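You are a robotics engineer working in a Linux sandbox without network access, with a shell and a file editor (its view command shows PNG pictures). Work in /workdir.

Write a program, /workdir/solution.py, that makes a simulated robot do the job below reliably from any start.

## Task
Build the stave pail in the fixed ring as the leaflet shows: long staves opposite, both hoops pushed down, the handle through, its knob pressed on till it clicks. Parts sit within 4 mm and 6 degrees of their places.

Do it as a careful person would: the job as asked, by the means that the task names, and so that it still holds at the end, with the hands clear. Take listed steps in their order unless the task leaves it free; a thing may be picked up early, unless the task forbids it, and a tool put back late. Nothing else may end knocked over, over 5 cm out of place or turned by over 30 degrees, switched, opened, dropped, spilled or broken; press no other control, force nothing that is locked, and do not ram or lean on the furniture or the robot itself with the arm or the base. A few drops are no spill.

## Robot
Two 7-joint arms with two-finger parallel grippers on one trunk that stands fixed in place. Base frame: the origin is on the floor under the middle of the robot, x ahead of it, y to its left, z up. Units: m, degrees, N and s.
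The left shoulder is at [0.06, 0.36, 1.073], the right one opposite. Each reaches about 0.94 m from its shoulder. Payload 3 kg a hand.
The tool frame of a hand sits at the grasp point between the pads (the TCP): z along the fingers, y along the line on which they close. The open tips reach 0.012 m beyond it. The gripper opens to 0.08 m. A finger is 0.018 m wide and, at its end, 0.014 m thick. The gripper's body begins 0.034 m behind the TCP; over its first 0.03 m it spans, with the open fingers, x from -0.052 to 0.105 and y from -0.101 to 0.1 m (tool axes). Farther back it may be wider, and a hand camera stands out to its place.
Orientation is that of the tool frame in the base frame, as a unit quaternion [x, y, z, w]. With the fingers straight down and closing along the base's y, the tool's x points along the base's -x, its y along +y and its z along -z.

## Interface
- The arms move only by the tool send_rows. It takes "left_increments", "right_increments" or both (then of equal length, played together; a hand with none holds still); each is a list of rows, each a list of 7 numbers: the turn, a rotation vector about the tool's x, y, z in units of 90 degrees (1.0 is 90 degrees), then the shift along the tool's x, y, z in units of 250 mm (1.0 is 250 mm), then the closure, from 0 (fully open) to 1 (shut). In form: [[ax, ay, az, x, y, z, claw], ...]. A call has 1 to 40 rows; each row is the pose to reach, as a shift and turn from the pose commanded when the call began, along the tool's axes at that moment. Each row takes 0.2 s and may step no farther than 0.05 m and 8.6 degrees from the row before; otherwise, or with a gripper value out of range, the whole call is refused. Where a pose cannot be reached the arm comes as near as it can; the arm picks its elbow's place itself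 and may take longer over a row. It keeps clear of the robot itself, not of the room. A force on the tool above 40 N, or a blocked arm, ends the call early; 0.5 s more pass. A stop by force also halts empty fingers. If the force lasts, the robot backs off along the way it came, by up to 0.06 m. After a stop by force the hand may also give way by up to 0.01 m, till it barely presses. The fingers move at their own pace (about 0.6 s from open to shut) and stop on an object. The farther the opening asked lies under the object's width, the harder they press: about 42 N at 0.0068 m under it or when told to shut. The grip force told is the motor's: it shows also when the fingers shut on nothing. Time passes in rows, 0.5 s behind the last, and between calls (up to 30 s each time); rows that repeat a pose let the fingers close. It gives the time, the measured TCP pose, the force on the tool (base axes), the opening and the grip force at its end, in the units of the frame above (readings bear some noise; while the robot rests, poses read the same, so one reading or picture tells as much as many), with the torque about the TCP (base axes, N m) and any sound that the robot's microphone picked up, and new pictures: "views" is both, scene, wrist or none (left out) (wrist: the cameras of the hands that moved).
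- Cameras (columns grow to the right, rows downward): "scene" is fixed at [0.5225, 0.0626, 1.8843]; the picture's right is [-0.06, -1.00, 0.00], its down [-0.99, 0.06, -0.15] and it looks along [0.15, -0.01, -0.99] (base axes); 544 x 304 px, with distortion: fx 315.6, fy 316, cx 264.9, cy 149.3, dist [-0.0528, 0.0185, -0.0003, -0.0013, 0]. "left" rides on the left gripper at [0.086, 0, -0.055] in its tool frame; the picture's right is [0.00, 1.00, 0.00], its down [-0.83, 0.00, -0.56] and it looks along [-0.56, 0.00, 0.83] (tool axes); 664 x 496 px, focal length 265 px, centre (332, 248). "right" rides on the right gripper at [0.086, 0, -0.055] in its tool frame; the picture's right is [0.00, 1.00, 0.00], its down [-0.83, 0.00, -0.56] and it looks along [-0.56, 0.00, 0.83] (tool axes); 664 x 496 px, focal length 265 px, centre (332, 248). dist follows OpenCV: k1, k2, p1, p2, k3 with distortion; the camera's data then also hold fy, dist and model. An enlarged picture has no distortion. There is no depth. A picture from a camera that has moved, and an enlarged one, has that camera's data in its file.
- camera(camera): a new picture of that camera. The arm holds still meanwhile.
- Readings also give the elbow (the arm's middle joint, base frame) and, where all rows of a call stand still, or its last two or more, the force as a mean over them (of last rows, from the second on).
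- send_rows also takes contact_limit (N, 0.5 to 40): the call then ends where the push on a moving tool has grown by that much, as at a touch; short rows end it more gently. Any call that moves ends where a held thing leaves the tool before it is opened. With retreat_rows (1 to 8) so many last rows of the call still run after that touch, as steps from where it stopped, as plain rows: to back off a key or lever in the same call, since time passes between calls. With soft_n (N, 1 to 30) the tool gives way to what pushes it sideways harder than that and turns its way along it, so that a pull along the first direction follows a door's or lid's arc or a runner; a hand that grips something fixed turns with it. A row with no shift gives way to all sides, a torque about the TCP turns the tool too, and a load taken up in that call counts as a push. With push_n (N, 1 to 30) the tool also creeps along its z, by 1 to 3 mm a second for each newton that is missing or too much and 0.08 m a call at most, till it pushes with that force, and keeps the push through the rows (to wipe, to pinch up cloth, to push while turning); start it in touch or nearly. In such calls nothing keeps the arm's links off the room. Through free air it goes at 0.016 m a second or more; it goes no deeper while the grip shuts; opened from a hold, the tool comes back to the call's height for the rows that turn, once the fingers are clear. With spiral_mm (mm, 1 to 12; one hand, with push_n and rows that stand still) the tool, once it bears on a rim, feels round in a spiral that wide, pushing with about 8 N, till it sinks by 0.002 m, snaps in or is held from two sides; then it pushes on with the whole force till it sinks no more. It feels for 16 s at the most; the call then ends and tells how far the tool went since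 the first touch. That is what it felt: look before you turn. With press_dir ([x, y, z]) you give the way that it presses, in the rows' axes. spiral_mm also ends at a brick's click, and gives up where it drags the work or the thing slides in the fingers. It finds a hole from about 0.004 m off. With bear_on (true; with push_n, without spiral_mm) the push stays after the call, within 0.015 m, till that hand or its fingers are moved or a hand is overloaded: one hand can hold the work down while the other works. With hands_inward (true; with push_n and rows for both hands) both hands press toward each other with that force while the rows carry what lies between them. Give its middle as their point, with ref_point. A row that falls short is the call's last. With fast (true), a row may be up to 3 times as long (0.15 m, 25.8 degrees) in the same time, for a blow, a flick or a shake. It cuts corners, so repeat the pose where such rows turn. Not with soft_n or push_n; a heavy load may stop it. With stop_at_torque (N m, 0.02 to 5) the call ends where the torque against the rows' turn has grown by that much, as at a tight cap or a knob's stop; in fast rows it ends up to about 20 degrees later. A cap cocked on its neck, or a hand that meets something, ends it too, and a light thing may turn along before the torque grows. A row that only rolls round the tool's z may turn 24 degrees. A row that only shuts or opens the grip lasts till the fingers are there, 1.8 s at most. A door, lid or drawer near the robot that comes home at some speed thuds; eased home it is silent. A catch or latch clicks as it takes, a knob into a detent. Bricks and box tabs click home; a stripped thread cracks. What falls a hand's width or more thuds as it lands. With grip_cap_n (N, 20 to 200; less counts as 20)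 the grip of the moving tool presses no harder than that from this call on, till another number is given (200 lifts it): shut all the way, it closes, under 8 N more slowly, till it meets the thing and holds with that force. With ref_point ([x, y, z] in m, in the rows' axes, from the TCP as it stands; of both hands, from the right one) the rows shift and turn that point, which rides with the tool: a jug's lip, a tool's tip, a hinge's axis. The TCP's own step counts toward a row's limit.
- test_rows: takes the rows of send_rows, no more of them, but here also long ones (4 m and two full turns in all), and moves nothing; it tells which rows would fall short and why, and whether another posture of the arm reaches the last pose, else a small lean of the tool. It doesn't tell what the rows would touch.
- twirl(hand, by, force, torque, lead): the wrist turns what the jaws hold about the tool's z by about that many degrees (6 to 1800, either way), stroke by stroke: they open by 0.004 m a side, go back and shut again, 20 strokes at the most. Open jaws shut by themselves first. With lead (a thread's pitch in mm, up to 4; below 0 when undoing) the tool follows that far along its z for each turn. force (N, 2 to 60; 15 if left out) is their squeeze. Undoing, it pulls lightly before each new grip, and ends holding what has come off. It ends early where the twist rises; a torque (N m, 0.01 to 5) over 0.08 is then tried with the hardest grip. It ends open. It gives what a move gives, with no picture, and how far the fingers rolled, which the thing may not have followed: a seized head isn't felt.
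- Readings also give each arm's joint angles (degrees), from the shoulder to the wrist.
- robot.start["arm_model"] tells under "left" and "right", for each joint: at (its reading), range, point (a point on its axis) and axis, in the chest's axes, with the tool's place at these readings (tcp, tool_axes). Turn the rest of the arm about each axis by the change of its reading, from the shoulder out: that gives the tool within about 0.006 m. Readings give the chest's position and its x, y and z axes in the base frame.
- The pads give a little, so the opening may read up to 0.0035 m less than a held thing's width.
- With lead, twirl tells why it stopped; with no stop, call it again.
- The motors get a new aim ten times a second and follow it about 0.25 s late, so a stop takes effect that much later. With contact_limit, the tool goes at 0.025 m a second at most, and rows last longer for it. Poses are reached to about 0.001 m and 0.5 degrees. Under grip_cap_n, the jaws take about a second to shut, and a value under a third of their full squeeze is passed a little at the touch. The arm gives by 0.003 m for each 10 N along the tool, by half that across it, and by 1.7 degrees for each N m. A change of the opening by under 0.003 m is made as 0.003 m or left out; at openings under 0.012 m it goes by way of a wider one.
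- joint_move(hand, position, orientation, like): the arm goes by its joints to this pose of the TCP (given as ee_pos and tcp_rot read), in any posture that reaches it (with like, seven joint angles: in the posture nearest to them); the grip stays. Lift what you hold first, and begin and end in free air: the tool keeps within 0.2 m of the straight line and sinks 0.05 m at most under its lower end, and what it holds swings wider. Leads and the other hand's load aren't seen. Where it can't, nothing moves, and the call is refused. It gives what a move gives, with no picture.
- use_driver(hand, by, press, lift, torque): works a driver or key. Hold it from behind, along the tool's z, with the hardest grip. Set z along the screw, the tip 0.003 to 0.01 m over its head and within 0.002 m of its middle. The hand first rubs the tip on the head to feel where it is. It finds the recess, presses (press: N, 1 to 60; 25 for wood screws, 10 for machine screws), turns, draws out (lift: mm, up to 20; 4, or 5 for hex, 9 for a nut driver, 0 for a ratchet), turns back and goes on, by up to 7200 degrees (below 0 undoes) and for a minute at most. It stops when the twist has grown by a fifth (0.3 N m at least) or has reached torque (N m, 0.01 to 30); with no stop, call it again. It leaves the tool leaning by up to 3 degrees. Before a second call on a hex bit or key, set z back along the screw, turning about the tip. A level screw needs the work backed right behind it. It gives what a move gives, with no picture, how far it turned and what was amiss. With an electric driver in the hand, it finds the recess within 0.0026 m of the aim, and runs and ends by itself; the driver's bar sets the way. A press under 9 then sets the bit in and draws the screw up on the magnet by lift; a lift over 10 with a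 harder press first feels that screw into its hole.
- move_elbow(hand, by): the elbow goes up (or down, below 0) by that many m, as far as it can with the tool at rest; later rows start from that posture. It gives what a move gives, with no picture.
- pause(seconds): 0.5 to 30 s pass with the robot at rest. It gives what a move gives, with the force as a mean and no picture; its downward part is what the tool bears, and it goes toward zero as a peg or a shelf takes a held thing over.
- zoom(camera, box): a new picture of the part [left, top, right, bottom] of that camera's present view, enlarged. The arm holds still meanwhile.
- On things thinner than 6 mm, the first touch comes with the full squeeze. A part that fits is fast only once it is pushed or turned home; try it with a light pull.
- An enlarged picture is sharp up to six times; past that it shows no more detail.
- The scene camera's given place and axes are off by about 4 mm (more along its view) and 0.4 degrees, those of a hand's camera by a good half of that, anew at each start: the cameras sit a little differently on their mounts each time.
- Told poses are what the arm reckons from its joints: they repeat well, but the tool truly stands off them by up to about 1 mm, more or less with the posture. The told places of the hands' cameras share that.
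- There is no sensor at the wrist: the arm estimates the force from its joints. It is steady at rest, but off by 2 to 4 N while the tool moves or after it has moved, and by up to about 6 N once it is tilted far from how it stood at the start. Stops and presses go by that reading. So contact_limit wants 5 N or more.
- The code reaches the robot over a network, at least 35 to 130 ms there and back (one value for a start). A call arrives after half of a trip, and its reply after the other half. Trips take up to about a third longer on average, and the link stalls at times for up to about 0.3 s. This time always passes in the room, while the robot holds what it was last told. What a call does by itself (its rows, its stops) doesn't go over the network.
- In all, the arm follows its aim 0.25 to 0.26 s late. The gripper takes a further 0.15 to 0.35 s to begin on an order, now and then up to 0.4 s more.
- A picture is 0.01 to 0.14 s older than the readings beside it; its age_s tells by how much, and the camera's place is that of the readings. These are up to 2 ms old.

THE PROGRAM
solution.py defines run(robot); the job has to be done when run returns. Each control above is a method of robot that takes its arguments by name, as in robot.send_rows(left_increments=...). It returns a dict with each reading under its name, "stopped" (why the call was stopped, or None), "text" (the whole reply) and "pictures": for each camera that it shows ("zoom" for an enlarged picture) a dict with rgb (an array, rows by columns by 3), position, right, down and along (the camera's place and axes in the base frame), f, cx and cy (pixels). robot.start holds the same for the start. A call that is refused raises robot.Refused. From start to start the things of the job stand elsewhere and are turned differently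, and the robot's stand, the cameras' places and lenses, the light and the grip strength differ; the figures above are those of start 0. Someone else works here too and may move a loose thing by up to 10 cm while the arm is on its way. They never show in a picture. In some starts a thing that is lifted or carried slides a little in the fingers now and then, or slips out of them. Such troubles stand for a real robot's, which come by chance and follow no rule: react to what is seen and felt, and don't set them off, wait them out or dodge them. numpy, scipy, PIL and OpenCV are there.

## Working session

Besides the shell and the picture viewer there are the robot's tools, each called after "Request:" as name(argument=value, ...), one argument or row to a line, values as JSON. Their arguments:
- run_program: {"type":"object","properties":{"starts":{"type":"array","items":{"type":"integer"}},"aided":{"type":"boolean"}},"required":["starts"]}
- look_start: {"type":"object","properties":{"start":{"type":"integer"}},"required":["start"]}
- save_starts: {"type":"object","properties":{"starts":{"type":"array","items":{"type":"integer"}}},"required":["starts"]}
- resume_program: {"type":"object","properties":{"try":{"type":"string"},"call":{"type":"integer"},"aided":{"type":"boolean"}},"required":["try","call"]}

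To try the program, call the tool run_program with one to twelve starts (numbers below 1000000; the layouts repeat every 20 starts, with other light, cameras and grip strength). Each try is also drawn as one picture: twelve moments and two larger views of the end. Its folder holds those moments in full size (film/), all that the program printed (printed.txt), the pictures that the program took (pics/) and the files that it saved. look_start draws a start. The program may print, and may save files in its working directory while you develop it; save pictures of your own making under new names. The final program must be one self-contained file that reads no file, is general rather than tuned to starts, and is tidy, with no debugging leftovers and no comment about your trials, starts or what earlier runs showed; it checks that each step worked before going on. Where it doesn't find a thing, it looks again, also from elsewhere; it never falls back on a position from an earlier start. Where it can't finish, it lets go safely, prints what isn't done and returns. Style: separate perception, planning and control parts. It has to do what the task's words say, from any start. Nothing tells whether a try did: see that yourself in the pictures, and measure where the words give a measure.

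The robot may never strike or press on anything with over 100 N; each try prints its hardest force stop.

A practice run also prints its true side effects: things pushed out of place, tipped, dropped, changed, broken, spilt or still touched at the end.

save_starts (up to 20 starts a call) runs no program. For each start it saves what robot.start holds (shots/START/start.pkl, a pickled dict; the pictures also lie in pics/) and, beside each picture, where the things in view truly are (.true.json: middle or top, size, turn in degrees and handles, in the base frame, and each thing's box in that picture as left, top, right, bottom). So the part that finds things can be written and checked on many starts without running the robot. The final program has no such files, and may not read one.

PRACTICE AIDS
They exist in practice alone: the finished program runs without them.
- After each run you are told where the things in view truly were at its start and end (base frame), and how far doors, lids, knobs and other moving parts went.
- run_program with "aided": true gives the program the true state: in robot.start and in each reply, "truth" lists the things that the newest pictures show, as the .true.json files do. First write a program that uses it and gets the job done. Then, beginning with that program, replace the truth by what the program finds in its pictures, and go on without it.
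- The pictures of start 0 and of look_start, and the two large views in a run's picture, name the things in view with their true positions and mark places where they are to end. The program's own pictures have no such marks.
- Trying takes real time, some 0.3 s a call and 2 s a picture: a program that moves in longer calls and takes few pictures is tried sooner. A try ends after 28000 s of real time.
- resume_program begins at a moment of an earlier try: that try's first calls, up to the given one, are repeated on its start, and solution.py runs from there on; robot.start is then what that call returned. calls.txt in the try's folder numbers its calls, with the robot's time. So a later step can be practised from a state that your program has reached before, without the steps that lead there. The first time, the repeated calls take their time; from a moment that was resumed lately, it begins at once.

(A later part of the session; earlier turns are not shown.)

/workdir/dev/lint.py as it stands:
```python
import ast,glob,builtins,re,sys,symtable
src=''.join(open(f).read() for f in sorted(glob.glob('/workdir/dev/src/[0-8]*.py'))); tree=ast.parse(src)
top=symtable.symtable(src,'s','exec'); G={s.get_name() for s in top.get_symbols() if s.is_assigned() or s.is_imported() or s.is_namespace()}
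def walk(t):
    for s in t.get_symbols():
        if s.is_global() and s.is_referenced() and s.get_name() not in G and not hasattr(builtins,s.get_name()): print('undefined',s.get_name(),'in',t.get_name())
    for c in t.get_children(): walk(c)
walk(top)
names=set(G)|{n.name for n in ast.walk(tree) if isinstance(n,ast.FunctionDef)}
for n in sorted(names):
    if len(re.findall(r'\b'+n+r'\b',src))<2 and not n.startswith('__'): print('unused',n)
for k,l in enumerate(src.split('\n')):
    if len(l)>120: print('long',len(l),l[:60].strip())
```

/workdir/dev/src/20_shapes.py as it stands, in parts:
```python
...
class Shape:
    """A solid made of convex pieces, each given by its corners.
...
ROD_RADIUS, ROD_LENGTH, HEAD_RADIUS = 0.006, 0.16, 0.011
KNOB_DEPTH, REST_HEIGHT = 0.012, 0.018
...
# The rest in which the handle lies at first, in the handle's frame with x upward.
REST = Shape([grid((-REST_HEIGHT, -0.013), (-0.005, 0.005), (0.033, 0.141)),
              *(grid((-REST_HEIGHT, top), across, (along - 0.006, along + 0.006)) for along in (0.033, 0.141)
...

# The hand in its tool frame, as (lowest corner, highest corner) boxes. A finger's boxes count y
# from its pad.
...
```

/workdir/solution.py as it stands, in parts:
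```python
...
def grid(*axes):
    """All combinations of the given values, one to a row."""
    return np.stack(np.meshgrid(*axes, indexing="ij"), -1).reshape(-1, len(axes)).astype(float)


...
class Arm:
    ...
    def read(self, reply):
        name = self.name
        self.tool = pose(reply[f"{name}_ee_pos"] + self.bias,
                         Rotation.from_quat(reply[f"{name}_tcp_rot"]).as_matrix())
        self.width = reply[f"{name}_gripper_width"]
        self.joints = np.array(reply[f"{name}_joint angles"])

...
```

```bash
cd /workdir; cat dev/src/31_finding.py
```

```text
# ======================================================================================
# Perception: finding the parts
# ======================================================================================

WORK_AREA = np.array([(0.5, -0.5), (1.1, 0.7)])
TABLE_HEIGHTS = np.arange(0.64, 0.86, 0.015)
MAP_CELL = 0.002
LEAST_SUPPORT, FAIR_SUPPORT, GOOD_SUPPORT = 0.35, 0.55, 0.75


def work_area_points(height):
    low, high = WORK_AREA
    xs, ys = (np.arange(a, b, MAP_CELL) for a, b in zip(low, high))
    return grid(xs, ys, [height]).reshape(len(xs), len(ys), 3)


def measure_table_tint(view):
    """The colour that most of the work area has."""
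    points = work_area_points(TABLE_HEIGHTS.mean())[::8, ::8].reshape(-1, 3)
    tints = sampled(view.tint(), view.project(points[view.shows(points)])[0][None])[0]
    neighbours = (np.linalg.norm(tints[:, None] - tints[::10], axis=2) < 0.08).sum(axis=0)
    return np.median(tints[np.linalg.norm(tints - tints[::10][neighbours.argmax()], axis=1) < 0.15], axis=0)


def footprints(view, table_tint, variants, count=3, known=()):
    """The places where one of the variants would cover the table as the view shows it covered.

    The variants are bodies with their middles over the origin. The best comes first, and what
    lies in or behind known bodies is left out.
    """
    foreground, maps, found = view.foreground(table_tint), {}, []
    for body in variants:
        height = round(body.middle[2], 3)
        if height not in maps:
            points = work_area_points(height)
            maps[height] = points, sampled(foreground - 0.3, view.project(points)[0])
        points, cover = maps[height]
        steps = span(body.shape.radius + 0.014, MAP_CELL)
        distances = body.distance(grid(steps, steps, [height])).reshape(len(steps), -1)
        inside, around = distances < 0.0008, (distances > 0.004) & (distances < 0.012)
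        scores = cv2.filter2D(cover, -1, (inside / inside.sum() - around / around.sum()).astype(np.float32),
                              borderType=cv2.BORDER_CONSTANT)
        peaks = (scores == cv2.dilate(scores, np.ones((11, 11)))) & (scores > 0.12)
        found += [(score, Body(body.shape, shifted(body.pose, point * [1, 1, 0])))
                  for score, point in zip(scores[peaks], points[peaks])]
    best = []
    for _, body in sorted(found, key=lambda item: -item[0]):
        if (all(np.linalg.norm((body.middle - other.middle)[:2]) > 0.03 for other in best)
                and all(body.distance(other.cloud).min() > -0.004 for other in known)
                and view.shows(body.middle[None], known)[0]):
            best.append(body)
            if len(best) == count:
                break
    return best


def centred(shape, axes, height, over=(0, 0)):
    """The shape, so turned, with its middle at that height over a place."""
    return Body(shape, pose(np.r_[over[:2], height] - axes @ shape.middle, axes))


def best_fit(views, variants, shifts, step, slack, others=(), pivot=None, tries=2):
    """The best supported body among the shifted variants, fitted, and its support."""
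    rough = []
    for body in variants:
        scores = search(views, body, shifts, step, others)
        rough.append((scores.max(), Body(body.shape, shifted(body.pose, shifts[scores.argmax()]))))
    fitted = [fit(views, body, slack, others, pivot, reach=1.2 * step)
              for _, body in sorted(rough, key=lambda item: -item[0])[:tries]]
    return max(((body, support(views, body, others)) for body in fitted), key=lambda item: item[1])


def level_shifts(reach, step):
    return grid(span(reach, step), span(reach, step), [0])


def upright_pail(matrix):
    """The pail's frame, turned by whole staves so that its x points most nearly ahead."""
    return pose(matrix[:3, 3], turn(Z, wrapped(azimuth(matrix[:3, 0]), period=STAVE_SPAN)))


def find_pail(view, table_tint):
    """The pail's frame from one wide view, or None."""
    discs = [centred(RING_DISC, np.eye(3), height - RING_FOOT) for height in TABLE_HEIGHTS]
    for disc in footprints(view, table_tint, discs):
        ray = unit(disc.middle - view.pose[:3, 3])
        shifts = (level_shifts(0.009, 0.003)[:, None] + span(0.04, 0.008)[:, None] * ray).reshape(-1, 3)
        turned = [Body(BOTTOM, disc.pose @ pose(axes=turn(Z, yaw))) for yaw in np.arange(0, STAVE_SPAN, 4)]
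        bottom, _ = best_fit([view], turned, shifts, 0.003, [0.01, 0.01, 0.02, 0, 0, 3], tries=4)
        ring = Body(RING, bottom.pose)
        if support([view], bottom, [ring]) > 0.5 and support([view], ring, [bottom]) > 0.35:
            return upright_pail(bottom.pose)
    return None


def calibrate(views, pail):
    """The pail's frame and the camera's correction, from views of the bottom from all round."""
    def pairs_at(change):
        correction, frame_now = twisted(np.eye(4), change[6:12]), twisted(pail, change[:6])
        return [(view, Body(BOTTOM, view.pose @ inverse(view.pose @ correction) @ shifted(frame_now, own)))
                for view, own in zip(views, change[12:].reshape(-1, 3))]

    slack = ([0.008] * 3 + [0, 0, 0.04] + [0.002, 0.002, 0.004] + [0.005] * 3 + [0.0004] * 3 * len(views))
    change = align(pairs_at, slack, [Body(RING, pail)], 0.008)
    if np.median([support([view], body, [Body(RING, body.pose)]) for view, body in pairs_at(change)]) < 0.6:
        raise Trouble("the views of the bottom do not agree")
    return twisted(pail, change[:6]), twisted(np.eye(4), change[6:12])


def find_rack(view, table_tint, pail):
    """The rack from one wide view, or None."""
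    height = pail[2, 3] + RING_FOOT + RACK_HEIGHT / 2
    boxes = [centred(RACK, turn(Z, yaw), height) for yaw in range(-45, 45, 5)]
    return next(iter(footprints(view, table_tint, boxes, 1, [Body(RING, pail), Body(BOTTOM, pail)])), None)


def paleness(views, stave, shifts):
    """How pale the views show a short stave's top, for each shift of it: 0 to 1."""
    top = outward(stave.pose, grid([mid_wall(SHORT_HEIGHT)], span(0.012, 0.006), [SHORT_HEIGHT]))
    return np.mean([sampled(view.lab[..., 0], view.project(top + shifts[:, None])[0]).min(axis=1)
                    for view in views], axis=0) / 100


def find_racked_staves(views, rack):
    """The ten staves, which all face one way, as views from above show them."""
    tiles = level_shifts(0.12, 0.06) + rack.pose[:3, 3] * [1, 1, 0]
    shifts = level_shifts(0.03, 0.002)
    places = (tiles[:, None] + shifts).reshape(-1, 3)

    def peaks(shape, yaw, count, others):
        stave = centred(shape, turn(Z, yaw), rack.pose[2, 3] + RACK_FLOOR + shape.middle[2])
        all_but_the_tops = Body(RACK, shifted(rack.pose, (2 * shape.middle[2] - 0.07) * Z))
        scores = np.concatenate([search(views, stave, tile + shifts, 0.002, [all_but_the_tops, *others], 60)
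                                 for tile in tiles])
        if shape is SHORT_STAVE:
            scores += paleness(views, stave, places)
        found, total = list(others), 0.0
        while len(found) < len(others) + count:
            for other in found:
                scores[np.linalg.norm((places - other.middle)[:, :2], axis=1) < 0.04] = -1
            found.append(Body(shape, shifted(stave.pose, places[scores.argmax()])))
            total += scores.max()
        return total, yaw, found

    _, yaw, shorts = max((peaks(SHORT_STAVE, azimuth(rack.pose[:3, 0]) + way, STAVE_COUNT - 2, [])
                          for way in (0, 90, 180, 270)), key=lambda option: option[0])
    staves = peaks(LONG_STAVE, yaw, 2, shorts)[2]
    for stave in staves:
        others = [rack, *all_but(staves, stave)]
        stave.pose = fit(views, stave, [0.003, 0.003, 0.0003, 0, 0, 2], others).pose
        if support(views, stave, others) < LEAST_SUPPORT:
            raise Trouble("the staves in the rack cannot all be made out")
    return staves


def leaning(place, lean, sway=0.0, shift=(0, 0, 0)):
    """A stave's pose, leaning outward and swaying sideways about its foot by so many degrees."""
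    return twisted(place, np.r_[shift, np.radians([sway, lean, 0])], FOOT)


def stance(stave, place):
    """The stave's lean and sway in degrees, and the shift of its foot, as against a place."""
    relative = inverse(place) @ stave.pose
    up = relative[:3, 2]
    return (math.degrees(math.atan2(up[0], up[2])), math.degrees(math.atan2(-up[1], up[2])),
            outward(relative, FOOT) - FOOT)


def in_row(seen, slot):
    """The pose in the rack that a stave can have, given how it was seen near a slot."""
    lean, _, shift = stance(seen, slot)
    tipped = abs(lean) > 2.5
    return leaning(slot, lean * tipped, 0, shift * [tipped, 1, tipped])


def in_groove(seen, place):
    """The pose in the ring that a stave can have, given how it was seen; None if it stands too high."""
    lean, sway, shift = stance(seen, place)
    return leaning(place, lean, sway, np.clip(shift, -GROOVE_PLAY, GROOVE_PLAY)) if shift[2] < 0.009 else None


def refind_racked(views, shape, place, others, reach):
    """A stave within reach of its place in the rack, where it may slide and lean; or None."""
    variants = [Body(shape, leaning(place, lean)) for lean in np.arange(-14, 12, 1.0)]
    shifts = span(reach, 0.002)[:, None] * place[:3, 1]
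    slack = [0.0007, 0.003, 0.0005, 0.3, 2, 2]
    expected = fit(views, Body(shape, place), slack, others, FOOT)
    stave, share = max([(expected, support(views, expected, others)),
                        best_fit(views, variants, shifts, 0.002, slack, others, FOOT, 4)], key=lambda item: item[1])
    return stave if share > LEAST_SUPPORT else None


def refind_seated(views, stave, place, others):
    """A stave at its place in the ring, even if it leans or stands high; or None."""
    variants = [Body(stave.shape, leaning(place, lean, sway))
                for lean in np.arange(-32 if stave.shape is LONG_STAVE else -18, 18.1) for sway in (-2, 0, 2)]
    shifts = grid([0], span(0.004, 0.002), [0, 0.004, 0.008, 0.012, 0.016]) @ place[:3, :3].T
    slack = [0.001, 0.002, 0.001, 0.7, 2, 1.5]
    expected = fit(views, stave, slack, others, FOOT)
    share = support(views, expected, others)
    if share < GOOD_SUPPORT:
        other, other_share = best_fit(views, variants, shifts, 0.002, slack, others, FOOT, 4)
        if other_share > share + 0.12:
            expected, share = other, other_share
    return expected if share > LEAST_SUPPORT else None


def refind_bottom(views, pail, others):
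    """The pose of the bottom, which lies loose in the ring. Each view may be off by a shift of its own."""
    def bottom_at(change):
        return twisted(pail, np.r_[change[:2], 0, 0, 0, change[2]])

    def pairs_at(change):
        return [(view, Body(shape, shifted(matrix, own))) for view, own in zip(views, change[3:].reshape(-1, 3))
                for shape, matrix in ((RING, pail), (BOTTOM, bottom_at(change)))]

    return bottom_at(align(pairs_at, [0.002, 0.002, 0.02] + [0.001] * 3 * len(views), others, 0.003))


def refind_held(views, tool, load, others):
    """The held body's pose in the tool frame, after it may have slid between the pads; None if it hardly shows."""
    def slid(change):
        return Body(load.shape, twisted(tool, change) @ load.pose)

    def refined(start):
        slack = np.r_[0.002, 0.0005, 0.003, np.radians([1, 2, 1.5])]
        end = start + align(lambda change: [(view, slid(start + change)) for view in views], slack, others, 0.003)
        return support(views, slid(end), others), end

    def likeliest(turns):
        shifts = grid(span(0.008, 0.002), span(0.002, 0.001), span(0.012, 0.002))
        rough = []
        for turned in np.radians(turns):
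            scores = search(views, slid(np.r_[0, 0, 0, turned]), shifts @ tool[:3, :3].T, 0.002, others)
            rough.append((scores.max(), np.r_[shifts[scores.argmax()], turned]))
        return [start for _, start in sorted(rough, key=lambda item: -item[0])[:3]]

    if sum(load.shape.votes[view.edges_of(slid(np.zeros(6)), others)].sum() for view in views) < 22:
        return None
    slides = [(grid([0], span(12, 1.5), [0]), 0.04)]
    if load.shape is LONG_STAVE:
        slides.append((grid(span(6, 3), span(6, 3), span(6, 3)), 0.09))
    share, best = refined(np.zeros(6))
    for turns, margin in slides:
        other_share, other = max(map(refined, likeliest(turns)), key=lambda item: item[0])
        if other_share > share + margin:
            share, best = other_share, other
    while (again := refined(best))[0] > share + 0.015:
        share, best = again
    return Body(load.shape, inverse(tool) @ slid(best).pose) if share > LEAST_SUPPORT else None


def resting_poses(shape, table_height):
    """The ways in which a loose part may rest on the table, each with its middle over the origin."""
    def on_its_side(step, heights):
        return [centred(shape, frame(way, np.cross(way, Z)), table_height + height)
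                for way in (turn(Z, yaw) @ X for yaw in range(0, 360, step)) for height in heights]

    if shape is HANDLE:
        return on_its_side(5, (0.009, REST_HEIGHT))
    upright = [centred(shape, np.eye(3), table_height + shape.middle[2])]
    return upright + on_its_side(20, (HEAD_RADIUS,)) if shape is KNOB else upright


def refind_resting(views, variants, near, reach, others):
    """The variant that rests within reach of a place, fitted; or None."""
    rough = []
    for variant in variants:
        body = centred(variant.shape, variant.pose[:3, :3], variant.middle[2], near)
        shifts = level_shifts(reach, 0.002)
        scores = search(views, body, shifts, 0.003, others)
        rough.append((scores.max(), Body(body.shape, shifted(body.pose, shifts[scores.argmax()]))))
    fitted = []
    for _, body in sorted(rough, key=lambda item: -item[0])[:5]:
        upward = np.abs(body.pose[2, :3])
        slack = np.r_[0.003 - 0.002 * upward, 1.0 + 5.0 * upward] * [1, 1, 1, 1, 1, 0]
        body = fit(views, body, slack, others, reach=0.004)
        fitted.append((support(views, body, others), body))
    share, body = max(fitted, key=lambda item: item[0])
    return body if share > FAIR_SUPPORT else None


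def clutter(view, table_tint):
    """A function that tells how much of the table is covered at the given points, from 0 to 1."""
    foreground = view.foreground(table_tint)
    return lambda points: sampled(foreground, view.project(points)[0][None]).mean()


def refind_hoop(views, shape, pail, others):
    """A hoop round the pail, even if it has stuck on its way down; or None."""
    seat = hoop_seat(shape, pail)
    tilts = [np.eye(3)] + [turn(turn(Z, yaw) @ X, tilt) for tilt in (3, 6, 10) for yaw in range(0, 360, 30)]
    variants = [Body(shape, seat @ pose(axes=tilt)) for tilt in tilts]
    shifts = grid([0], [0], np.arange(0, LONG_HEIGHT - shape.ledge, 0.002))
    slack = [0.0015, 0.0015, 0.002, 2, 2, 0]
    seated = fit(views, Body(shape, seat), slack, others)
    share = support(views, seated, others)
    hoop, other_share = best_fit(views, variants, shifts, 0.002, slack, others, tries=4)
    if other_share < share + 0.08:
        hoop, other_share = seated, share
    return hoop if other_share > LEAST_SUPPORT else None


def register(view, landmarks, others):
    """Shifts the view's camera so that it sees the landmarks where they are known to stand.

    Returns that shift.
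    """
    def pairs_at(shift):
        return [(view, Body(body.shape, shifted(body.pose, shift))) for body in landmarks]

    shift = align(pairs_at, [0.001] * 3, others, 0.004)
    view.pose = shifted(view.pose, -shift)
    return shift
```

```bash
cd /workdir; cat > /tmp/e.py <<'E'
import sys; sys.path.insert(0,'dev')
p='dev/src/20_shapes.py'; s=open(p).read()
a=s.index('REST = Shape('); b=s.index('# The hand in its tool frame')
s=s[:a]+'''REST_FORK = ((0.004, (-0.016, -0.007)), (-ROD_RADIUS, (-0.007, 0.007)), (0.004, (0.007, 0.016)))
REST = Shape([grid((-REST_HEIGHT, -0.013), (-0.005, 0.005), (0.033, 0.141)),
              *(grid((-REST_HEIGHT, top), across, (along - 0.006, along + 0.006))
                for along in (0.033, 0.141) for top, across in REST_FORK)])

'''+s[b:]
open(p,'w').write(s)
E
python3 /tmp/e.py; python3 dev/lint.py; dev/b.sh dev/m1.py; tail -3 solution.py
```

```text
    return R,shop
def shot(v,name): cv2.imwrite(name,cv2.imdecode(v.rec['pic']['rgb'],1)[...,::-1])
def run(robot): job(robot)
```

Request:
run_program(
  starts=[93,94,95,96,97,98,99,100,101,102,103,104],
  aided=true,
)

```text
start 93: the program ran to its end; ended at 1631 s after 1007 calls; force stops 0; side effects: none; picture: runs/077_start93/film.png
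truly, at the start (base frame, m): long stave middle [0.854, -0.263, 0.843], turned -180.0 degrees; short stave middle [0.785, -0.18, 0.81], turned -180.0 degrees; short stave middle [0.785, -0.097, 0.81], turned -180.0 degrees; short stave middle [0.717, -0.263, 0.81], turned -180.0 degrees; short stave middle [0.717, -0.18, 0.81], turned -180.0 degrees; long stave middle [0.854, -0.097, 0.843], turned -180.0 degrees; short stave middle [0.717, -0.097, 0.81], turned -180.0 degrees; short stave middle [0.649, -0.263, 0.81], turned -180.0 degrees; short stave middle [0.649, -0.18, 0.81], turned -180.0 degrees; short stave middle [0.649, -0.097, 0.81], turned -180.0 degrees; broad hoop middle [0.908, 0.359, 0.749], turned -100.0 degrees; narrow hoop middle [0.689, 0.442, 0.746], turned -87.0 degrees; pail handle middle [0.644, 0.134, 0.758], turned 0.0 degrees; handle knob middle [0.694, 0.025, 0.75], turned 23.0 degrees; pail bottom middle [0.81, 0.1, 0.761], turned -90.0 degrees
truly, at the end (base frame, m): long stave middle [0.81, 0.028, 0.85], turned -90.0 degrees; short stave middle [0.74, 0.122, 0.817], turned 162.0 degrees; short stave middle [0.74, 0.076, 0.817], turned -162.0 degrees; short stave middle [0.768, 0.159, 0.817], turned 126.0 degrees; short stave middle [0.767, 0.04, 0.817], turned -126.0 degrees; long stave middle [0.811, 0.171, 0.85], turned 90.0 degrees; short stave middle [0.853, 0.04, 0.817], turned -55.0 degrees; short stave middle [0.854, 0.158, 0.817], turned 54.0 degrees; short stave middle [0.881, 0.121, 0.817], turned 17.0 degrees; short stave middle [0.88, 0.076, 0.817], turned -19.0 degrees; broad hoop middle [0.811, 0.099, 0.792], turned -100.0 degrees; narrow hoop middle [0.811, 0.1, 0.853], turned 13.0 degrees; pail handle middle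 [0.81, 0.103, 0.919], turned 0.0 degrees; handle knob middle [0.81, 0.015, 0.919], turned 180.0 degrees

start 94: the program ran to its end; ended at 1538 s after 981 calls; force stops 0; side effects: none; picture: runs/077_start94/film.png
truly, at the start (base frame, m): long stave middle [0.854, -0.263, 0.843], turned -180.0 degrees; short stave middle [0.785, -0.18, 0.81], turned -180.0 degrees; short stave middle [0.785, -0.097, 0.81], turned -180.0 degrees; short stave middle [0.717, -0.263, 0.81], turned -180.0 degrees; short stave middle [0.717, -0.18, 0.81], turned -180.0 degrees; long stave middle [0.854, -0.097, 0.843], turned -180.0 degrees; short stave middle [0.717, -0.097, 0.81], turned -180.0 degrees; short stave middle [0.649, -0.263, 0.81], turned -180.0 degrees; short stave middle [0.649, -0.18, 0.81], turned -180.0 degrees; short stave middle [0.649, -0.097, 0.81], turned -180.0 degrees; broad hoop middle [0.907, 0.306, 0.749], turned -90.0 degrees; narrow hoop middle [0.686, 0.427, 0.746], turned -81.0 degrees; pail handle middle [0.644, 0.134, 0.758], turned 0.0 degrees; handle knob middle [0.628, -0.012, 0.75], turned -5.0 degrees; pail bottom middle [0.81, 0.1, 0.761], turned -90.0 degrees
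truly, at the end (base frame, m): long stave middle [0.81, 0.029, 0.85], turned -90.0 degrees; short stave middle [0.74, 0.122, 0.817], turned 162.0 degrees; short stave middle [0.74, 0.077, 0.817], turned -162.0 degrees; short stave middle [0.767, 0.16, 0.817], turned 126.0 degrees; short stave middle [0.767, 0.041, 0.817], turned -126.0 degrees; long stave middle [0.81, 0.172, 0.85], turned 89.0 degrees; short stave middle [0.854, 0.041, 0.817], turned -54.0 degrees; short stave middle [0.854, 0.159, 0.817], turned 54.0 degrees; short stave middle [0.88, 0.122, 0.817], turned 19.0 degrees; short stave middle [0.88, 0.077, 0.817], turned -18.0 degrees; broad hoop middle [0.81, 0.101, 0.792], turned -110.0 degrees; narrow hoop middle [0.81, 0.1, 0.853], turned 20.0 degrees; pail handle middle [0.81, 0.104, 0.919], turned 0.0 degrees; handle knob middle [0.809, 0.016, 0.919], turned 0.0 degrees

start 95: the program ran to its end; ended at 1557 s after 941 calls; force stops 0; side effects: none; picture: runs/077_start95/film.png
truly, at the start (base frame, m): long stave middle [0.854, -0.263, 0.843], turned -180.0 degrees; short stave middle [0.785, -0.18, 0.81], turned -180.0 degrees; short stave middle [0.785, -0.097, 0.81], turned -180.0 degrees; short stave middle [0.717, -0.263, 0.81], turned -180.0 degrees; short stave middle [0.717, -0.18, 0.81], turned -180.0 degrees; long stave middle [0.854, -0.097, 0.843], turned -180.0 degrees; short stave middle [0.717, -0.097, 0.81], turned -180.0 degrees; short stave middle [0.649, -0.263, 0.81], turned -180.0 degrees; short stave middle [0.649, -0.18, 0.81], turned -180.0 degrees; short stave middle [0.649, -0.097, 0.81], turned -180.0 degrees; broad hoop middle [0.895, 0.361, 0.749], turned -82.0 degrees; narrow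 hoop middle [0.703, 0.43, 0.746], turned -88.0 degrees; pail handle middle [0.644, 0.134, 0.758], turned 0.0 degrees; handle knob middle [0.597, 0.035, 0.75], turned 2.0 degrees; pail bottom middle [0.81, 0.1, 0.761], turned -90.0 degrees
truly, at the end (base frame, m): long stave middle [0.81, 0.028, 0.85], turned -89.0 degrees; short stave middle [0.741, 0.125, 0.817], turned 162.0 degrees; short stave middle [0.741, 0.077, 0.817], turned -162.0 degrees; short stave middle [0.768, 0.161, 0.817], turned 125.0 degrees; short stave middle [0.767, 0.04, 0.817], turned -125.0 degrees; long stave middle [0.811, 0.172, 0.85], turned 89.0 degrees; short stave middle [0.88, 0.122, 0.817], turned 18.0 degrees; short stave middle [0.854, 0.159, 0.817], turned 53.0 degrees; short stave middle [0.88, 0.077, 0.817], turned -18.0 degrees; short stave middle [0.853, 0.041, 0.817], turned -54.0 degrees; broad hoop middle [0.81, 0.1, 0.792], turned -102.0 degrees; narrow hoop middle [0.81, 0.1, 0.853], turned 11.0 degrees; pail handle middle [0.81, 0.103, 0.919], turned -1.0 degrees; handle knob middle [0.809, 0.015, 0.919], turned -1.0 degrees

start 96: the program ran to its end; ended at 1473 s after 941 calls; force stops 0; side effects: none; picture: runs/077_start96/film.png
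truly, at the start (base frame, m): long stave middle [0.854, -0.263, 0.843], turned -180.0 degrees; short stave middle [0.785, -0.18, 0.81], turned -180.0 degrees; short stave middle [0.785, -0.097, 0.81], turned -180.0 degrees; short stave middle [0.717, -0.263, 0.81], turned -180.0 degrees; short stave middle [0.717, -0.18, 0.81], turned -180.0 degrees; long stave middle [0.854, -0.097, 0.843], turned -180.0 degrees; short stave middle [0.717, -0.097, 0.81], turned -180.0 degrees; short stave middle [0.649, -0.263, 0.81], turned -180.0 degrees; short stave middle [0.649, -0.18, 0.81], turned -180.0 degrees; short stave middle [0.649, -0.097, 0.81], turned -180.0 degrees; broad hoop middle [0.883, 0.339, 0.749], turned -89.0 degrees; narrow hoop middle [0.692, 0.448, 0.746], turned -91.0 degrees; pail handle middle [0.644, 0.134, 0.758], turned 0.0 degrees; handle knob middle [0.632, -0.026, 0.75], turned 18.0 degrees; pail bottom middle [0.81, 0.1, 0.761], turned -90.0 degrees
truly, at the end (base frame, m): long stave middle [0.81, 0.028, 0.85], turned -89.0 degrees; short stave middle [0.741, 0.123, 0.817], turned 162.0 degrees; short stave middle [0.741, 0.077, 0.817], turned -162.0 degrees; short stave middle [0.768, 0.159, 0.817], turned 126.0 degrees; short stave middle [0.767, 0.04, 0.817], turned -126.0 degrees; long stave middle [0.811, 0.172, 0.85], turned 90.0 degrees; short stave middle [0.854, 0.041, 0.817], turned -54.0 degrees; short stave middle [0.853, 0.159, 0.817], turned 54.0 degrees; short stave middle [0.88, 0.123, 0.817], turned 19.0 degrees; short stave middle [0.88, 0.077, 0.817], turned -19.0 degrees; broad hoop middle [0.81, 0.1, 0.792], turned -99.0 degrees; narrow hoop middle [0.811, 0.099, 0.853], turned 139.0 degrees; pail handle middle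 [0.81, 0.103, 0.919], turned -1.0 degrees; handle knob middle [0.809, 0.016, 0.919], turned -1.0 degrees

start 97: the program ran to its end; ended at 1465 s after 953 calls; force stops 0; side effects: none; picture: runs/077_start97/film.png
truly, at the start (base frame, m): long stave middle [0.854, -0.263, 0.843], turned -180.0 degrees; short stave middle [0.785, -0.18, 0.81], turned -180.0 degrees; short stave middle [0.785, -0.097, 0.81], turned -180.0 degrees; short stave middle [0.717, -0.263, 0.81], turned -180.0 degrees; short stave middle [0.717, -0.18, 0.81], turned -180.0 degrees; long stave middle [0.854, -0.097, 0.843], turned -180.0 degrees; short stave middle [0.717, -0.097, 0.81], turned -180.0 degrees; short stave middle [0.649, -0.263, 0.81], turned -180.0 degrees; short stave middle [0.649, -0.18, 0.81], turned -180.0 degrees; short stave middle [0.649, -0.097, 0.81], turned -180.0 degrees; broad hoop middle [0.943, 0.347, 0.749], turned -73.0 degrees; narrow hoop middle [0.701, 0.41, 0.746], turned -94.0 degrees; pail handle middle [0.644, 0.134, 0.758], turned 0.0 degrees; handle knob middle [0.724, -0.012, 0.75], turned 9.0 degrees; pail bottom middle [0.81, 0.1, 0.761], turned -90.0 degrees
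truly, at the end (base frame, m): long stave middle [0.81, 0.028, 0.85], turned -90.0 degrees; short stave middle [0.74, 0.122, 0.817], turned 162.0 degrees; short stave middle [0.74, 0.077, 0.817], turned -162.0 degrees; short stave middle [0.767, 0.159, 0.817], turned 126.0 degrees; short stave middle [0.767, 0.04, 0.817], turned -126.0 degrees; long stave middle [0.81, 0.171, 0.85], turned 90.0 degrees; short stave middle [0.852, 0.041, 0.817], turned -54.0 degrees; short stave middle [0.853, 0.159, 0.817], turned 54.0 degrees; short stave middle [0.88, 0.122, 0.817], turned 18.0 degrees; short stave middle [0.879, 0.077, 0.817], turned -18.0 degrees; broad hoop middle [0.81, 0.099, 0.792], turned -81.0 degrees; narrow hoop middle [0.81, 0.1, 0.853], turned 6.0 degrees; pail handle middle [0.809, 0.102, 0.919], turned 0.0 degrees; handle knob middle [0.809, 0.014, 0.919], turned 180.0 degrees

start 98: the program ran to its end; ended at 1940 s after 1265 calls; force stops 0; side effects: none; picture: runs/077_start98/film.png
truly, at the start (base frame, m): long stave middle [0.854, -0.263, 0.843], turned -180.0 degrees; short stave middle [0.785, -0.18, 0.81], turned -180.0 degrees; short stave middle [0.785, -0.097, 0.81], turned -180.0 degrees; short stave middle [0.717, -0.263, 0.81], turned -180.0 degrees; short stave middle [0.717, -0.18, 0.81], turned -180.0 degrees; long stave middle [0.854, -0.097, 0.843], turned -180.0 degrees; short stave middle [0.717, -0.097, 0.81], turned -180.0 degrees; short stave middle [0.649, -0.263, 0.81], turned -180.0 degrees; short stave middle [0.649, -0.18, 0.81], turned -180.0 degrees; short stave middle [0.649, -0.097, 0.81], turned -180.0 degrees; broad hoop middle [0.905, 0.332, 0.749], turned -95.0 degrees; narrow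 hoop middle [0.675, 0.34, 0.746], turned -89.0 degrees; pail handle middle [0.644, 0.134, 0.758], turned 0.0 degrees; handle knob middle [0.675, 0.017, 0.75], turned -1.0 degrees; pail bottom middle [0.81, 0.1, 0.761], turned -90.0 degrees
truly, at the end (base frame, m): long stave middle [0.809, 0.028, 0.85], turned -90.0 degrees; short stave middle [0.74, 0.123, 0.817], turned 162.0 degrees; short stave middle [0.766, 0.041, 0.817], turned -126.0 degrees; short stave middle [0.74, 0.077, 0.817], turned -162.0 degrees; short stave middle [0.766, 0.159, 0.817], turned 126.0 degrees; long stave middle [0.81, 0.172, 0.85], turned 90.0 degrees; short stave middle [0.879, 0.122, 0.817], turned 18.0 degrees; short stave middle [0.853, 0.159, 0.817], turned 54.0 degrees; short stave middle [0.879, 0.077, 0.817], turned -18.0 degrees; short stave middle [0.852, 0.041, 0.817], turned -54.0 degrees; broad hoop middle [0.809, 0.1, 0.792], turned -117.0 degrees; narrow hoop middle [0.809, 0.1, 0.853], turned 10.0 degrees; pail handle middle [0.809, 0.104, 0.919], turned 0.0 degrees; handle knob middle [0.809, 0.016, 0.919], turned 0.0 degrees

start 99: the program ran to its end; ended at 2163 s after 1279 calls; force stops 0; side effects: none; picture: runs/077_start99/film.png
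truly, at the start (base frame, m): long stave middle [0.854, -0.263, 0.843], turned -180.0 degrees; short stave middle [0.785, -0.18, 0.81], turned -180.0 degrees; short stave middle [0.785, -0.097, 0.81], turned -180.0 degrees; short stave middle [0.717, -0.263, 0.81], turned -180.0 degrees; short stave middle [0.717, -0.18, 0.81], turned -180.0 degrees; long stave middle [0.854, -0.097, 0.843], turned -180.0 degrees; short stave middle [0.717, -0.097, 0.81], turned -180.0 degrees; short stave middle [0.649, -0.263, 0.81], turned -180.0 degrees; short stave middle [0.649, -0.18, 0.81], turned -180.0 degrees; short stave middle [0.649, -0.097, 0.81], turned -180.0 degrees; broad hoop middle [0.901, 0.374, 0.749], turned -97.0 degrees; narrow hoop middle [0.693, 0.467, 0.746], turned -87.0 degrees; pail handle middle [0.644, 0.134, 0.758], turned 0.0 degrees; handle knob middle [0.696, -0.016, 0.75], turned -24.0 degrees; pail bottom middle [0.81, 0.1, 0.761], turned -90.0 degrees
truly, at the end (base frame, m): long stave middle [0.811, 0.171, 0.85], turned 90.0 degrees; short stave middle [0.785, -0.18, 0.81], turned -180.0 degrees; short stave middle [0.785, -0.097, 0.81], turned -180.0 degrees; short stave middle [0.717, -0.263, 0.81], turned -180.0 degrees; short stave middle [0.74, 0.123, 0.817], turned 161.0 degrees; long stave middle [0.861, 0.041, 0.778], turned -88.0 degrees; short stave middle [0.74, 0.077, 0.817], turned -161.0 degrees; short stave middle [0.768, 0.16, 0.817], turned 126.0 degrees; short stave middle [0.768, 0.04, 0.817], turned -126.0 degrees; short stave middle [0.854, 0.159, 0.817], turned 53.0 degrees; broad hoop middle [0.901, 0.374, 0.749], turned -97.0 degrees; narrow hoop middle [0.693, 0.467, 0.746], turned -87.0 degrees; pail handle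 middle [0.644, 0.134, 0.758], turned 0.0 degrees; handle knob middle [0.696, -0.016, 0.75], turned -24.0 degrees
GAVE UP 1 no further stave gets into the ring

start 100: the program ran to its end; ended at 2156 s after 1304 calls; force stops 0; side effects: none; picture: runs/077_start100/film.png
truly, at the start (base frame, m): long stave middle [0.854, -0.263, 0.843], turned -180.0 degrees; short stave middle [0.785, -0.18, 0.81], turned -180.0 degrees; short stave middle [0.785, -0.097, 0.81], turned -180.0 degrees; short stave middle [0.717, -0.263, 0.81], turned -180.0 degrees; short stave middle [0.717, -0.18, 0.81], turned -180.0 degrees; long stave middle [0.854, -0.097, 0.843], turned -180.0 degrees; short stave middle [0.717, -0.097, 0.81], turned -180.0 degrees; short stave middle [0.649, -0.263, 0.81], turned -180.0 degrees; short stave middle [0.649, -0.18, 0.81], turned -180.0 degrees; short stave middle [0.649, -0.097, 0.81], turned -180.0 degrees; broad hoop middle [0.87, 0.335, 0.749], turned -90.0 degrees; narrow hoop middle [0.761, 0.514, 0.746], turned -86.0 degrees; pail handle middle [0.644, 0.134, 0.758], turned 0.0 degrees; handle knob middle [0.674, -0.003, 0.75], turned 25.0 degrees; pail bottom middle [0.81, 0.1, 0.761], turned -90.0 degrees
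truly, at the end (base frame, m): long stave middle [0.811, 0.028, 0.85], turned -90.0 degrees; short stave middle [0.74, 0.121, 0.817], turned 163.0 degrees; short stave middle [0.74, 0.076, 0.817], turned -161.0 degrees; short stave middle [0.767, 0.16, 0.817], turned 126.0 degrees; short stave middle [0.768, 0.04, 0.817], turned -125.0 degrees; long stave middle [0.81, 0.172, 0.85], turned 90.0 degrees; short stave middle [0.88, 0.122, 0.817], turned 18.0 degrees; short stave middle [0.853, 0.16, 0.817], turned 55.0 degrees; short stave middle [0.88, 0.077, 0.817], turned -18.0 degrees; short stave middle [0.854, 0.041, 0.817], turned -54.0 degrees; broad hoop middle [0.81, 0.1, 0.792], turned -101.0 degrees; narrow hoop middle [0.81, 0.101, 0.853], turned -57.0 degrees; pail handle middle [0.81, 0.103, 0.919], turned 0.0 degrees; handle knob middle [0.809, 0.015, 0.919], turned 180.0 degrees

start 101: the program ran to its end; ended at 1658 s after 1051 calls; force stops 0; side effects: none; picture: runs/077_start101/film.png
truly, at the start (base frame, m): long stave middle [0.854, -0.263, 0.843], turned -180.0 degrees; short stave middle [0.785, -0.18, 0.81], turned -180.0 degrees; short stave middle [0.785, -0.097, 0.81], turned -180.0 degrees; short stave middle [0.717, -0.263, 0.81], turned -180.0 degrees; short stave middle [0.717, -0.18, 0.81], turned -180.0 degrees; long stave middle [0.854, -0.097, 0.843], turned -180.0 degrees; short stave middle [0.717, -0.097, 0.81], turned -180.0 degrees; short stave middle [0.649, -0.263, 0.81], turned -180.0 degrees; short stave middle [0.649, -0.18, 0.81], turned -180.0 degrees; short stave middle [0.649, -0.097, 0.81], turned -180.0 degrees; broad hoop middle [0.87, 0.335, 0.749], turned -90.0 degrees;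 narrow hoop middle [0.688, 0.414, 0.746], turned -86.0 degrees; pail handle middle [0.644, 0.134, 0.758], turned 0.0 degrees; handle knob middle [0.671, 0.014, 0.75], turned -19.0 degrees; pail bottom middle [0.81, 0.1, 0.761], turned -90.0 degrees
truly, at the end (base frame, m): long stave middle [0.81, 0.028, 0.85], turned -90.0 degrees; short stave middle [0.74, 0.122, 0.817], turned 162.0 degrees; short stave middle [0.74, 0.076, 0.817], turned -161.0 degrees; short stave middle [0.768, 0.16, 0.817], turned 126.0 degrees; short stave middle [0.767, 0.04, 0.817], turned -126.0 degrees; long stave middle [0.811, 0.172, 0.85], turned 89.0 degrees; short stave middle [0.88, 0.121, 0.817], turned 18.0 degrees; short stave middle [0.854, 0.159, 0.817], turned 53.0 degrees; short stave middle [0.88, 0.076, 0.817], turned -19.0 degrees; short stave middle [0.853, 0.04, 0.817], turned -55.0 degrees; broad hoop middle [0.81, 0.1, 0.792], turned -110.0 degrees; narrow hoop middle [0.81, 0.1, 0.853], turned 114.0 degrees; pail handle middle [0.81, 0.103, 0.919], turned -1.0 degrees; handle knob middle [0.809, 0.015, 0.919], turned 179.0 degrees

start 102: the program ran to its end; ended at 1465 s after 957 calls; force stops 0; side effects: none; picture: runs/077_start102/film.png
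truly, at the start (base frame, m): long stave middle [0.854, -0.263, 0.843], turned -180.0 degrees; short stave middle [0.785, -0.18, 0.81], turned -180.0 degrees; short stave middle [0.785, -0.097, 0.81], turned -180.0 degrees; short stave middle [0.717, -0.263, 0.81], turned -180.0 degrees; short stave middle [0.717, -0.18, 0.81], turned -180.0 degrees; long stave middle [0.854, -0.097, 0.843], turned -180.0 degrees; short stave middle [0.717, -0.097, 0.81], turned -180.0 degrees; short stave middle [0.649, -0.263, 0.81], turned -180.0 degrees; short stave middle [0.649, -0.18, 0.81], turned -180.0 degrees; short stave middle [0.649, -0.097, 0.81], turned -180.0 degrees; broad hoop middle [0.882, 0.308, 0.749], turned -89.0 degrees; narrow hoop middle [0.685, 0.489, 0.746], turned -94.0 degrees; pail handle middle [0.644, 0.134, 0.758], turned 0.0 degrees; handle knob middle [0.639, -0.006, 0.75], turned -2.0 degrees; pail bottom middle [0.81, 0.1, 0.761], turned -90.0 degrees
truly, at the end (base frame, m): long stave middle [0.811, 0.028, 0.85], turned -89.0 degrees; short stave middle [0.741, 0.124, 0.817], turned 162.0 degrees; short stave middle [0.741, 0.077, 0.817], turned -162.0 degrees; short stave middle [0.767, 0.16, 0.817], turned 126.0 degrees; short stave middle [0.767, 0.04, 0.817], turned -126.0 degrees; long stave middle [0.81, 0.172, 0.85], turned 90.0 degrees; short stave middle [0.854, 0.041, 0.817], turned -54.0 degrees; short stave middle [0.854, 0.159, 0.817], turned 54.0 degrees; short stave middle [0.881, 0.122, 0.817], turned 18.0 degrees; short stave middle [0.88, 0.077, 0.817], turned -18.0 degrees; broad hoop middle [0.81, 0.1, 0.792], turned -109.0 degrees; narrow hoop middle [0.81, 0.1, 0.853], turned 17.0 degrees; pail handle middle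 [0.811, 0.103, 0.919], turned 0.0 degrees; handle knob middle [0.812, 0.015, 0.919], turned 0.0 degrees

start 103: the program ran to its end; ended at 2993 s after 1637 calls; force stops 0; side effects: none; picture: runs/077_start103/film.png
truly, at the start (base frame, m): long stave middle [0.854, -0.263, 0.843], turned -180.0 degrees; short stave middle [0.785, -0.18, 0.81], turned -180.0 degrees; short stave middle [0.785, -0.097, 0.81], turned -180.0 degrees; short stave middle [0.717, -0.263, 0.81], turned -180.0 degrees; short stave middle [0.717, -0.18, 0.81], turned -180.0 degrees; long stave middle [0.854, -0.097, 0.843], turned -180.0 degrees; short stave middle [0.717, -0.097, 0.81], turned -180.0 degrees; short stave middle [0.649, -0.263, 0.81], turned -180.0 degrees; short stave middle [0.649, -0.18, 0.81], turned -180.0 degrees; short stave middle [0.649, -0.097, 0.81], turned -180.0 degrees; broad hoop middle [0.876, 0.328, 0.749], turned -88.0 degrees; narrow hoop middle [0.692, 0.483, 0.746], turned -90.0 degrees; pail handle middle [0.644, 0.134, 0.758], turned 0.0 degrees; handle knob middle [0.693, -0.025, 0.75], turned -7.0 degrees; pail bottom middle [0.81, 0.1, 0.761], turned -90.0 degrees
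truly, at the end (base frame, m): long stave middle [0.808, 0.028, 0.85], turned -90.0 degrees; short stave middle [0.785, -0.18, 0.81], turned -180.0 degrees; short stave middle [0.785, -0.097, 0.81], turned -180.0 degrees; short stave middle [0.717, -0.263, 0.81], turned -180.0 degrees; short stave middle [0.865, 0.172, 0.817], turned 54.0 degrees; long stave middle [0.808, 0.171, 0.85], turned 90.0 degrees; short stave middle [0.852, 0.039, 0.817], turned -56.0 degrees; short stave middle [0.881, 0.12, 0.817], turned 14.0 degrees; short stave middle [0.811, 0.111, 0.774], turned 9.0 degrees; short stave middle [0.879, 0.074, 0.817], turned -20.0 degrees; broad hoop middle [0.876, 0.328, 0.749], turned -88.0 degrees; narrow hoop middle [0.692, 0.483, 0.746], turned -90.0 degrees; pail handle middle [0.644, 0.134, 0.758], turned 0.0 degrees; handle knob middle [0.693, -0.025, 0.75], turned -7.0 degrees
GAVE UP 1 no further stave gets into the ring

start 104: the program ran to its end; ended at 1475 s after 935 calls; force stops 0; side effects: none; picture: runs/077_start104/film.png
truly, at the start (base frame, m): long stave middle [0.854, -0.263, 0.843], turned -180.0 degrees; short stave middle [0.785, -0.18, 0.81], turned -180.0 degrees; short stave middle [0.785, -0.097, 0.81], turned -180.0 degrees; short stave middle [0.717, -0.263, 0.81], turned -180.0 degrees; short stave middle [0.717, -0.18, 0.81], turned -180.0 degrees; long stave middle [0.854, -0.097, 0.843], turned -180.0 degrees; short stave middle [0.717, -0.097, 0.81], turned -180.0 degrees; short stave middle [0.649, -0.263, 0.81], turned -180.0 degrees; short stave middle [0.649, -0.18, 0.81], turned -180.0 degrees; short stave middle [0.649, -0.097, 0.81], turned -180.0 degrees; broad hoop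 middle [0.882, 0.335, 0.749], turned -87.0 degrees; narrow hoop middle [0.686, 0.45, 0.746], turned -98.0 degrees; pail handle middle [0.644, 0.134, 0.758], turned 0.0 degrees; handle knob middle [0.681, 0.003, 0.75], turned 25.0 degrees; pail bottom middle [0.81, 0.1, 0.761], turned -90.0 degrees
truly, at the end (base frame, m): long stave middle [0.811, 0.028, 0.85], turned -90.0 degrees; short stave middle [0.74, 0.122, 0.817], turned 162.0 degrees; short stave middle [0.74, 0.077, 0.817], turned -162.0 degrees; short stave middle [0.766, 0.159, 0.817], turned 126.0 degrees; short stave middle [0.767, 0.04, 0.817], turned -126.0 degrees; long stave middle [0.81, 0.172, 0.85], turned 90.0 degrees; short stave middle [0.88, 0.123, 0.817], turned 18.0 degrees; short stave middle [0.853, 0.159, 0.817], turned 54.0 degrees; short stave middle [0.88, 0.078, 0.817], turned -18.0 degrees; short stave middle [0.854, 0.041, 0.817], turned -54.0 degrees; broad hoop middle [0.81, 0.101, 0.792], turned -98.0 degrees; narrow hoop middle [0.81, 0.101, 0.853], turned 3.0 degrees; pail handle middle [0.811, 0.103, 0.919], turned 0.0 degrees; handle knob middle [0.812, 0.015, 0.919], turned 1.0 degrees
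```

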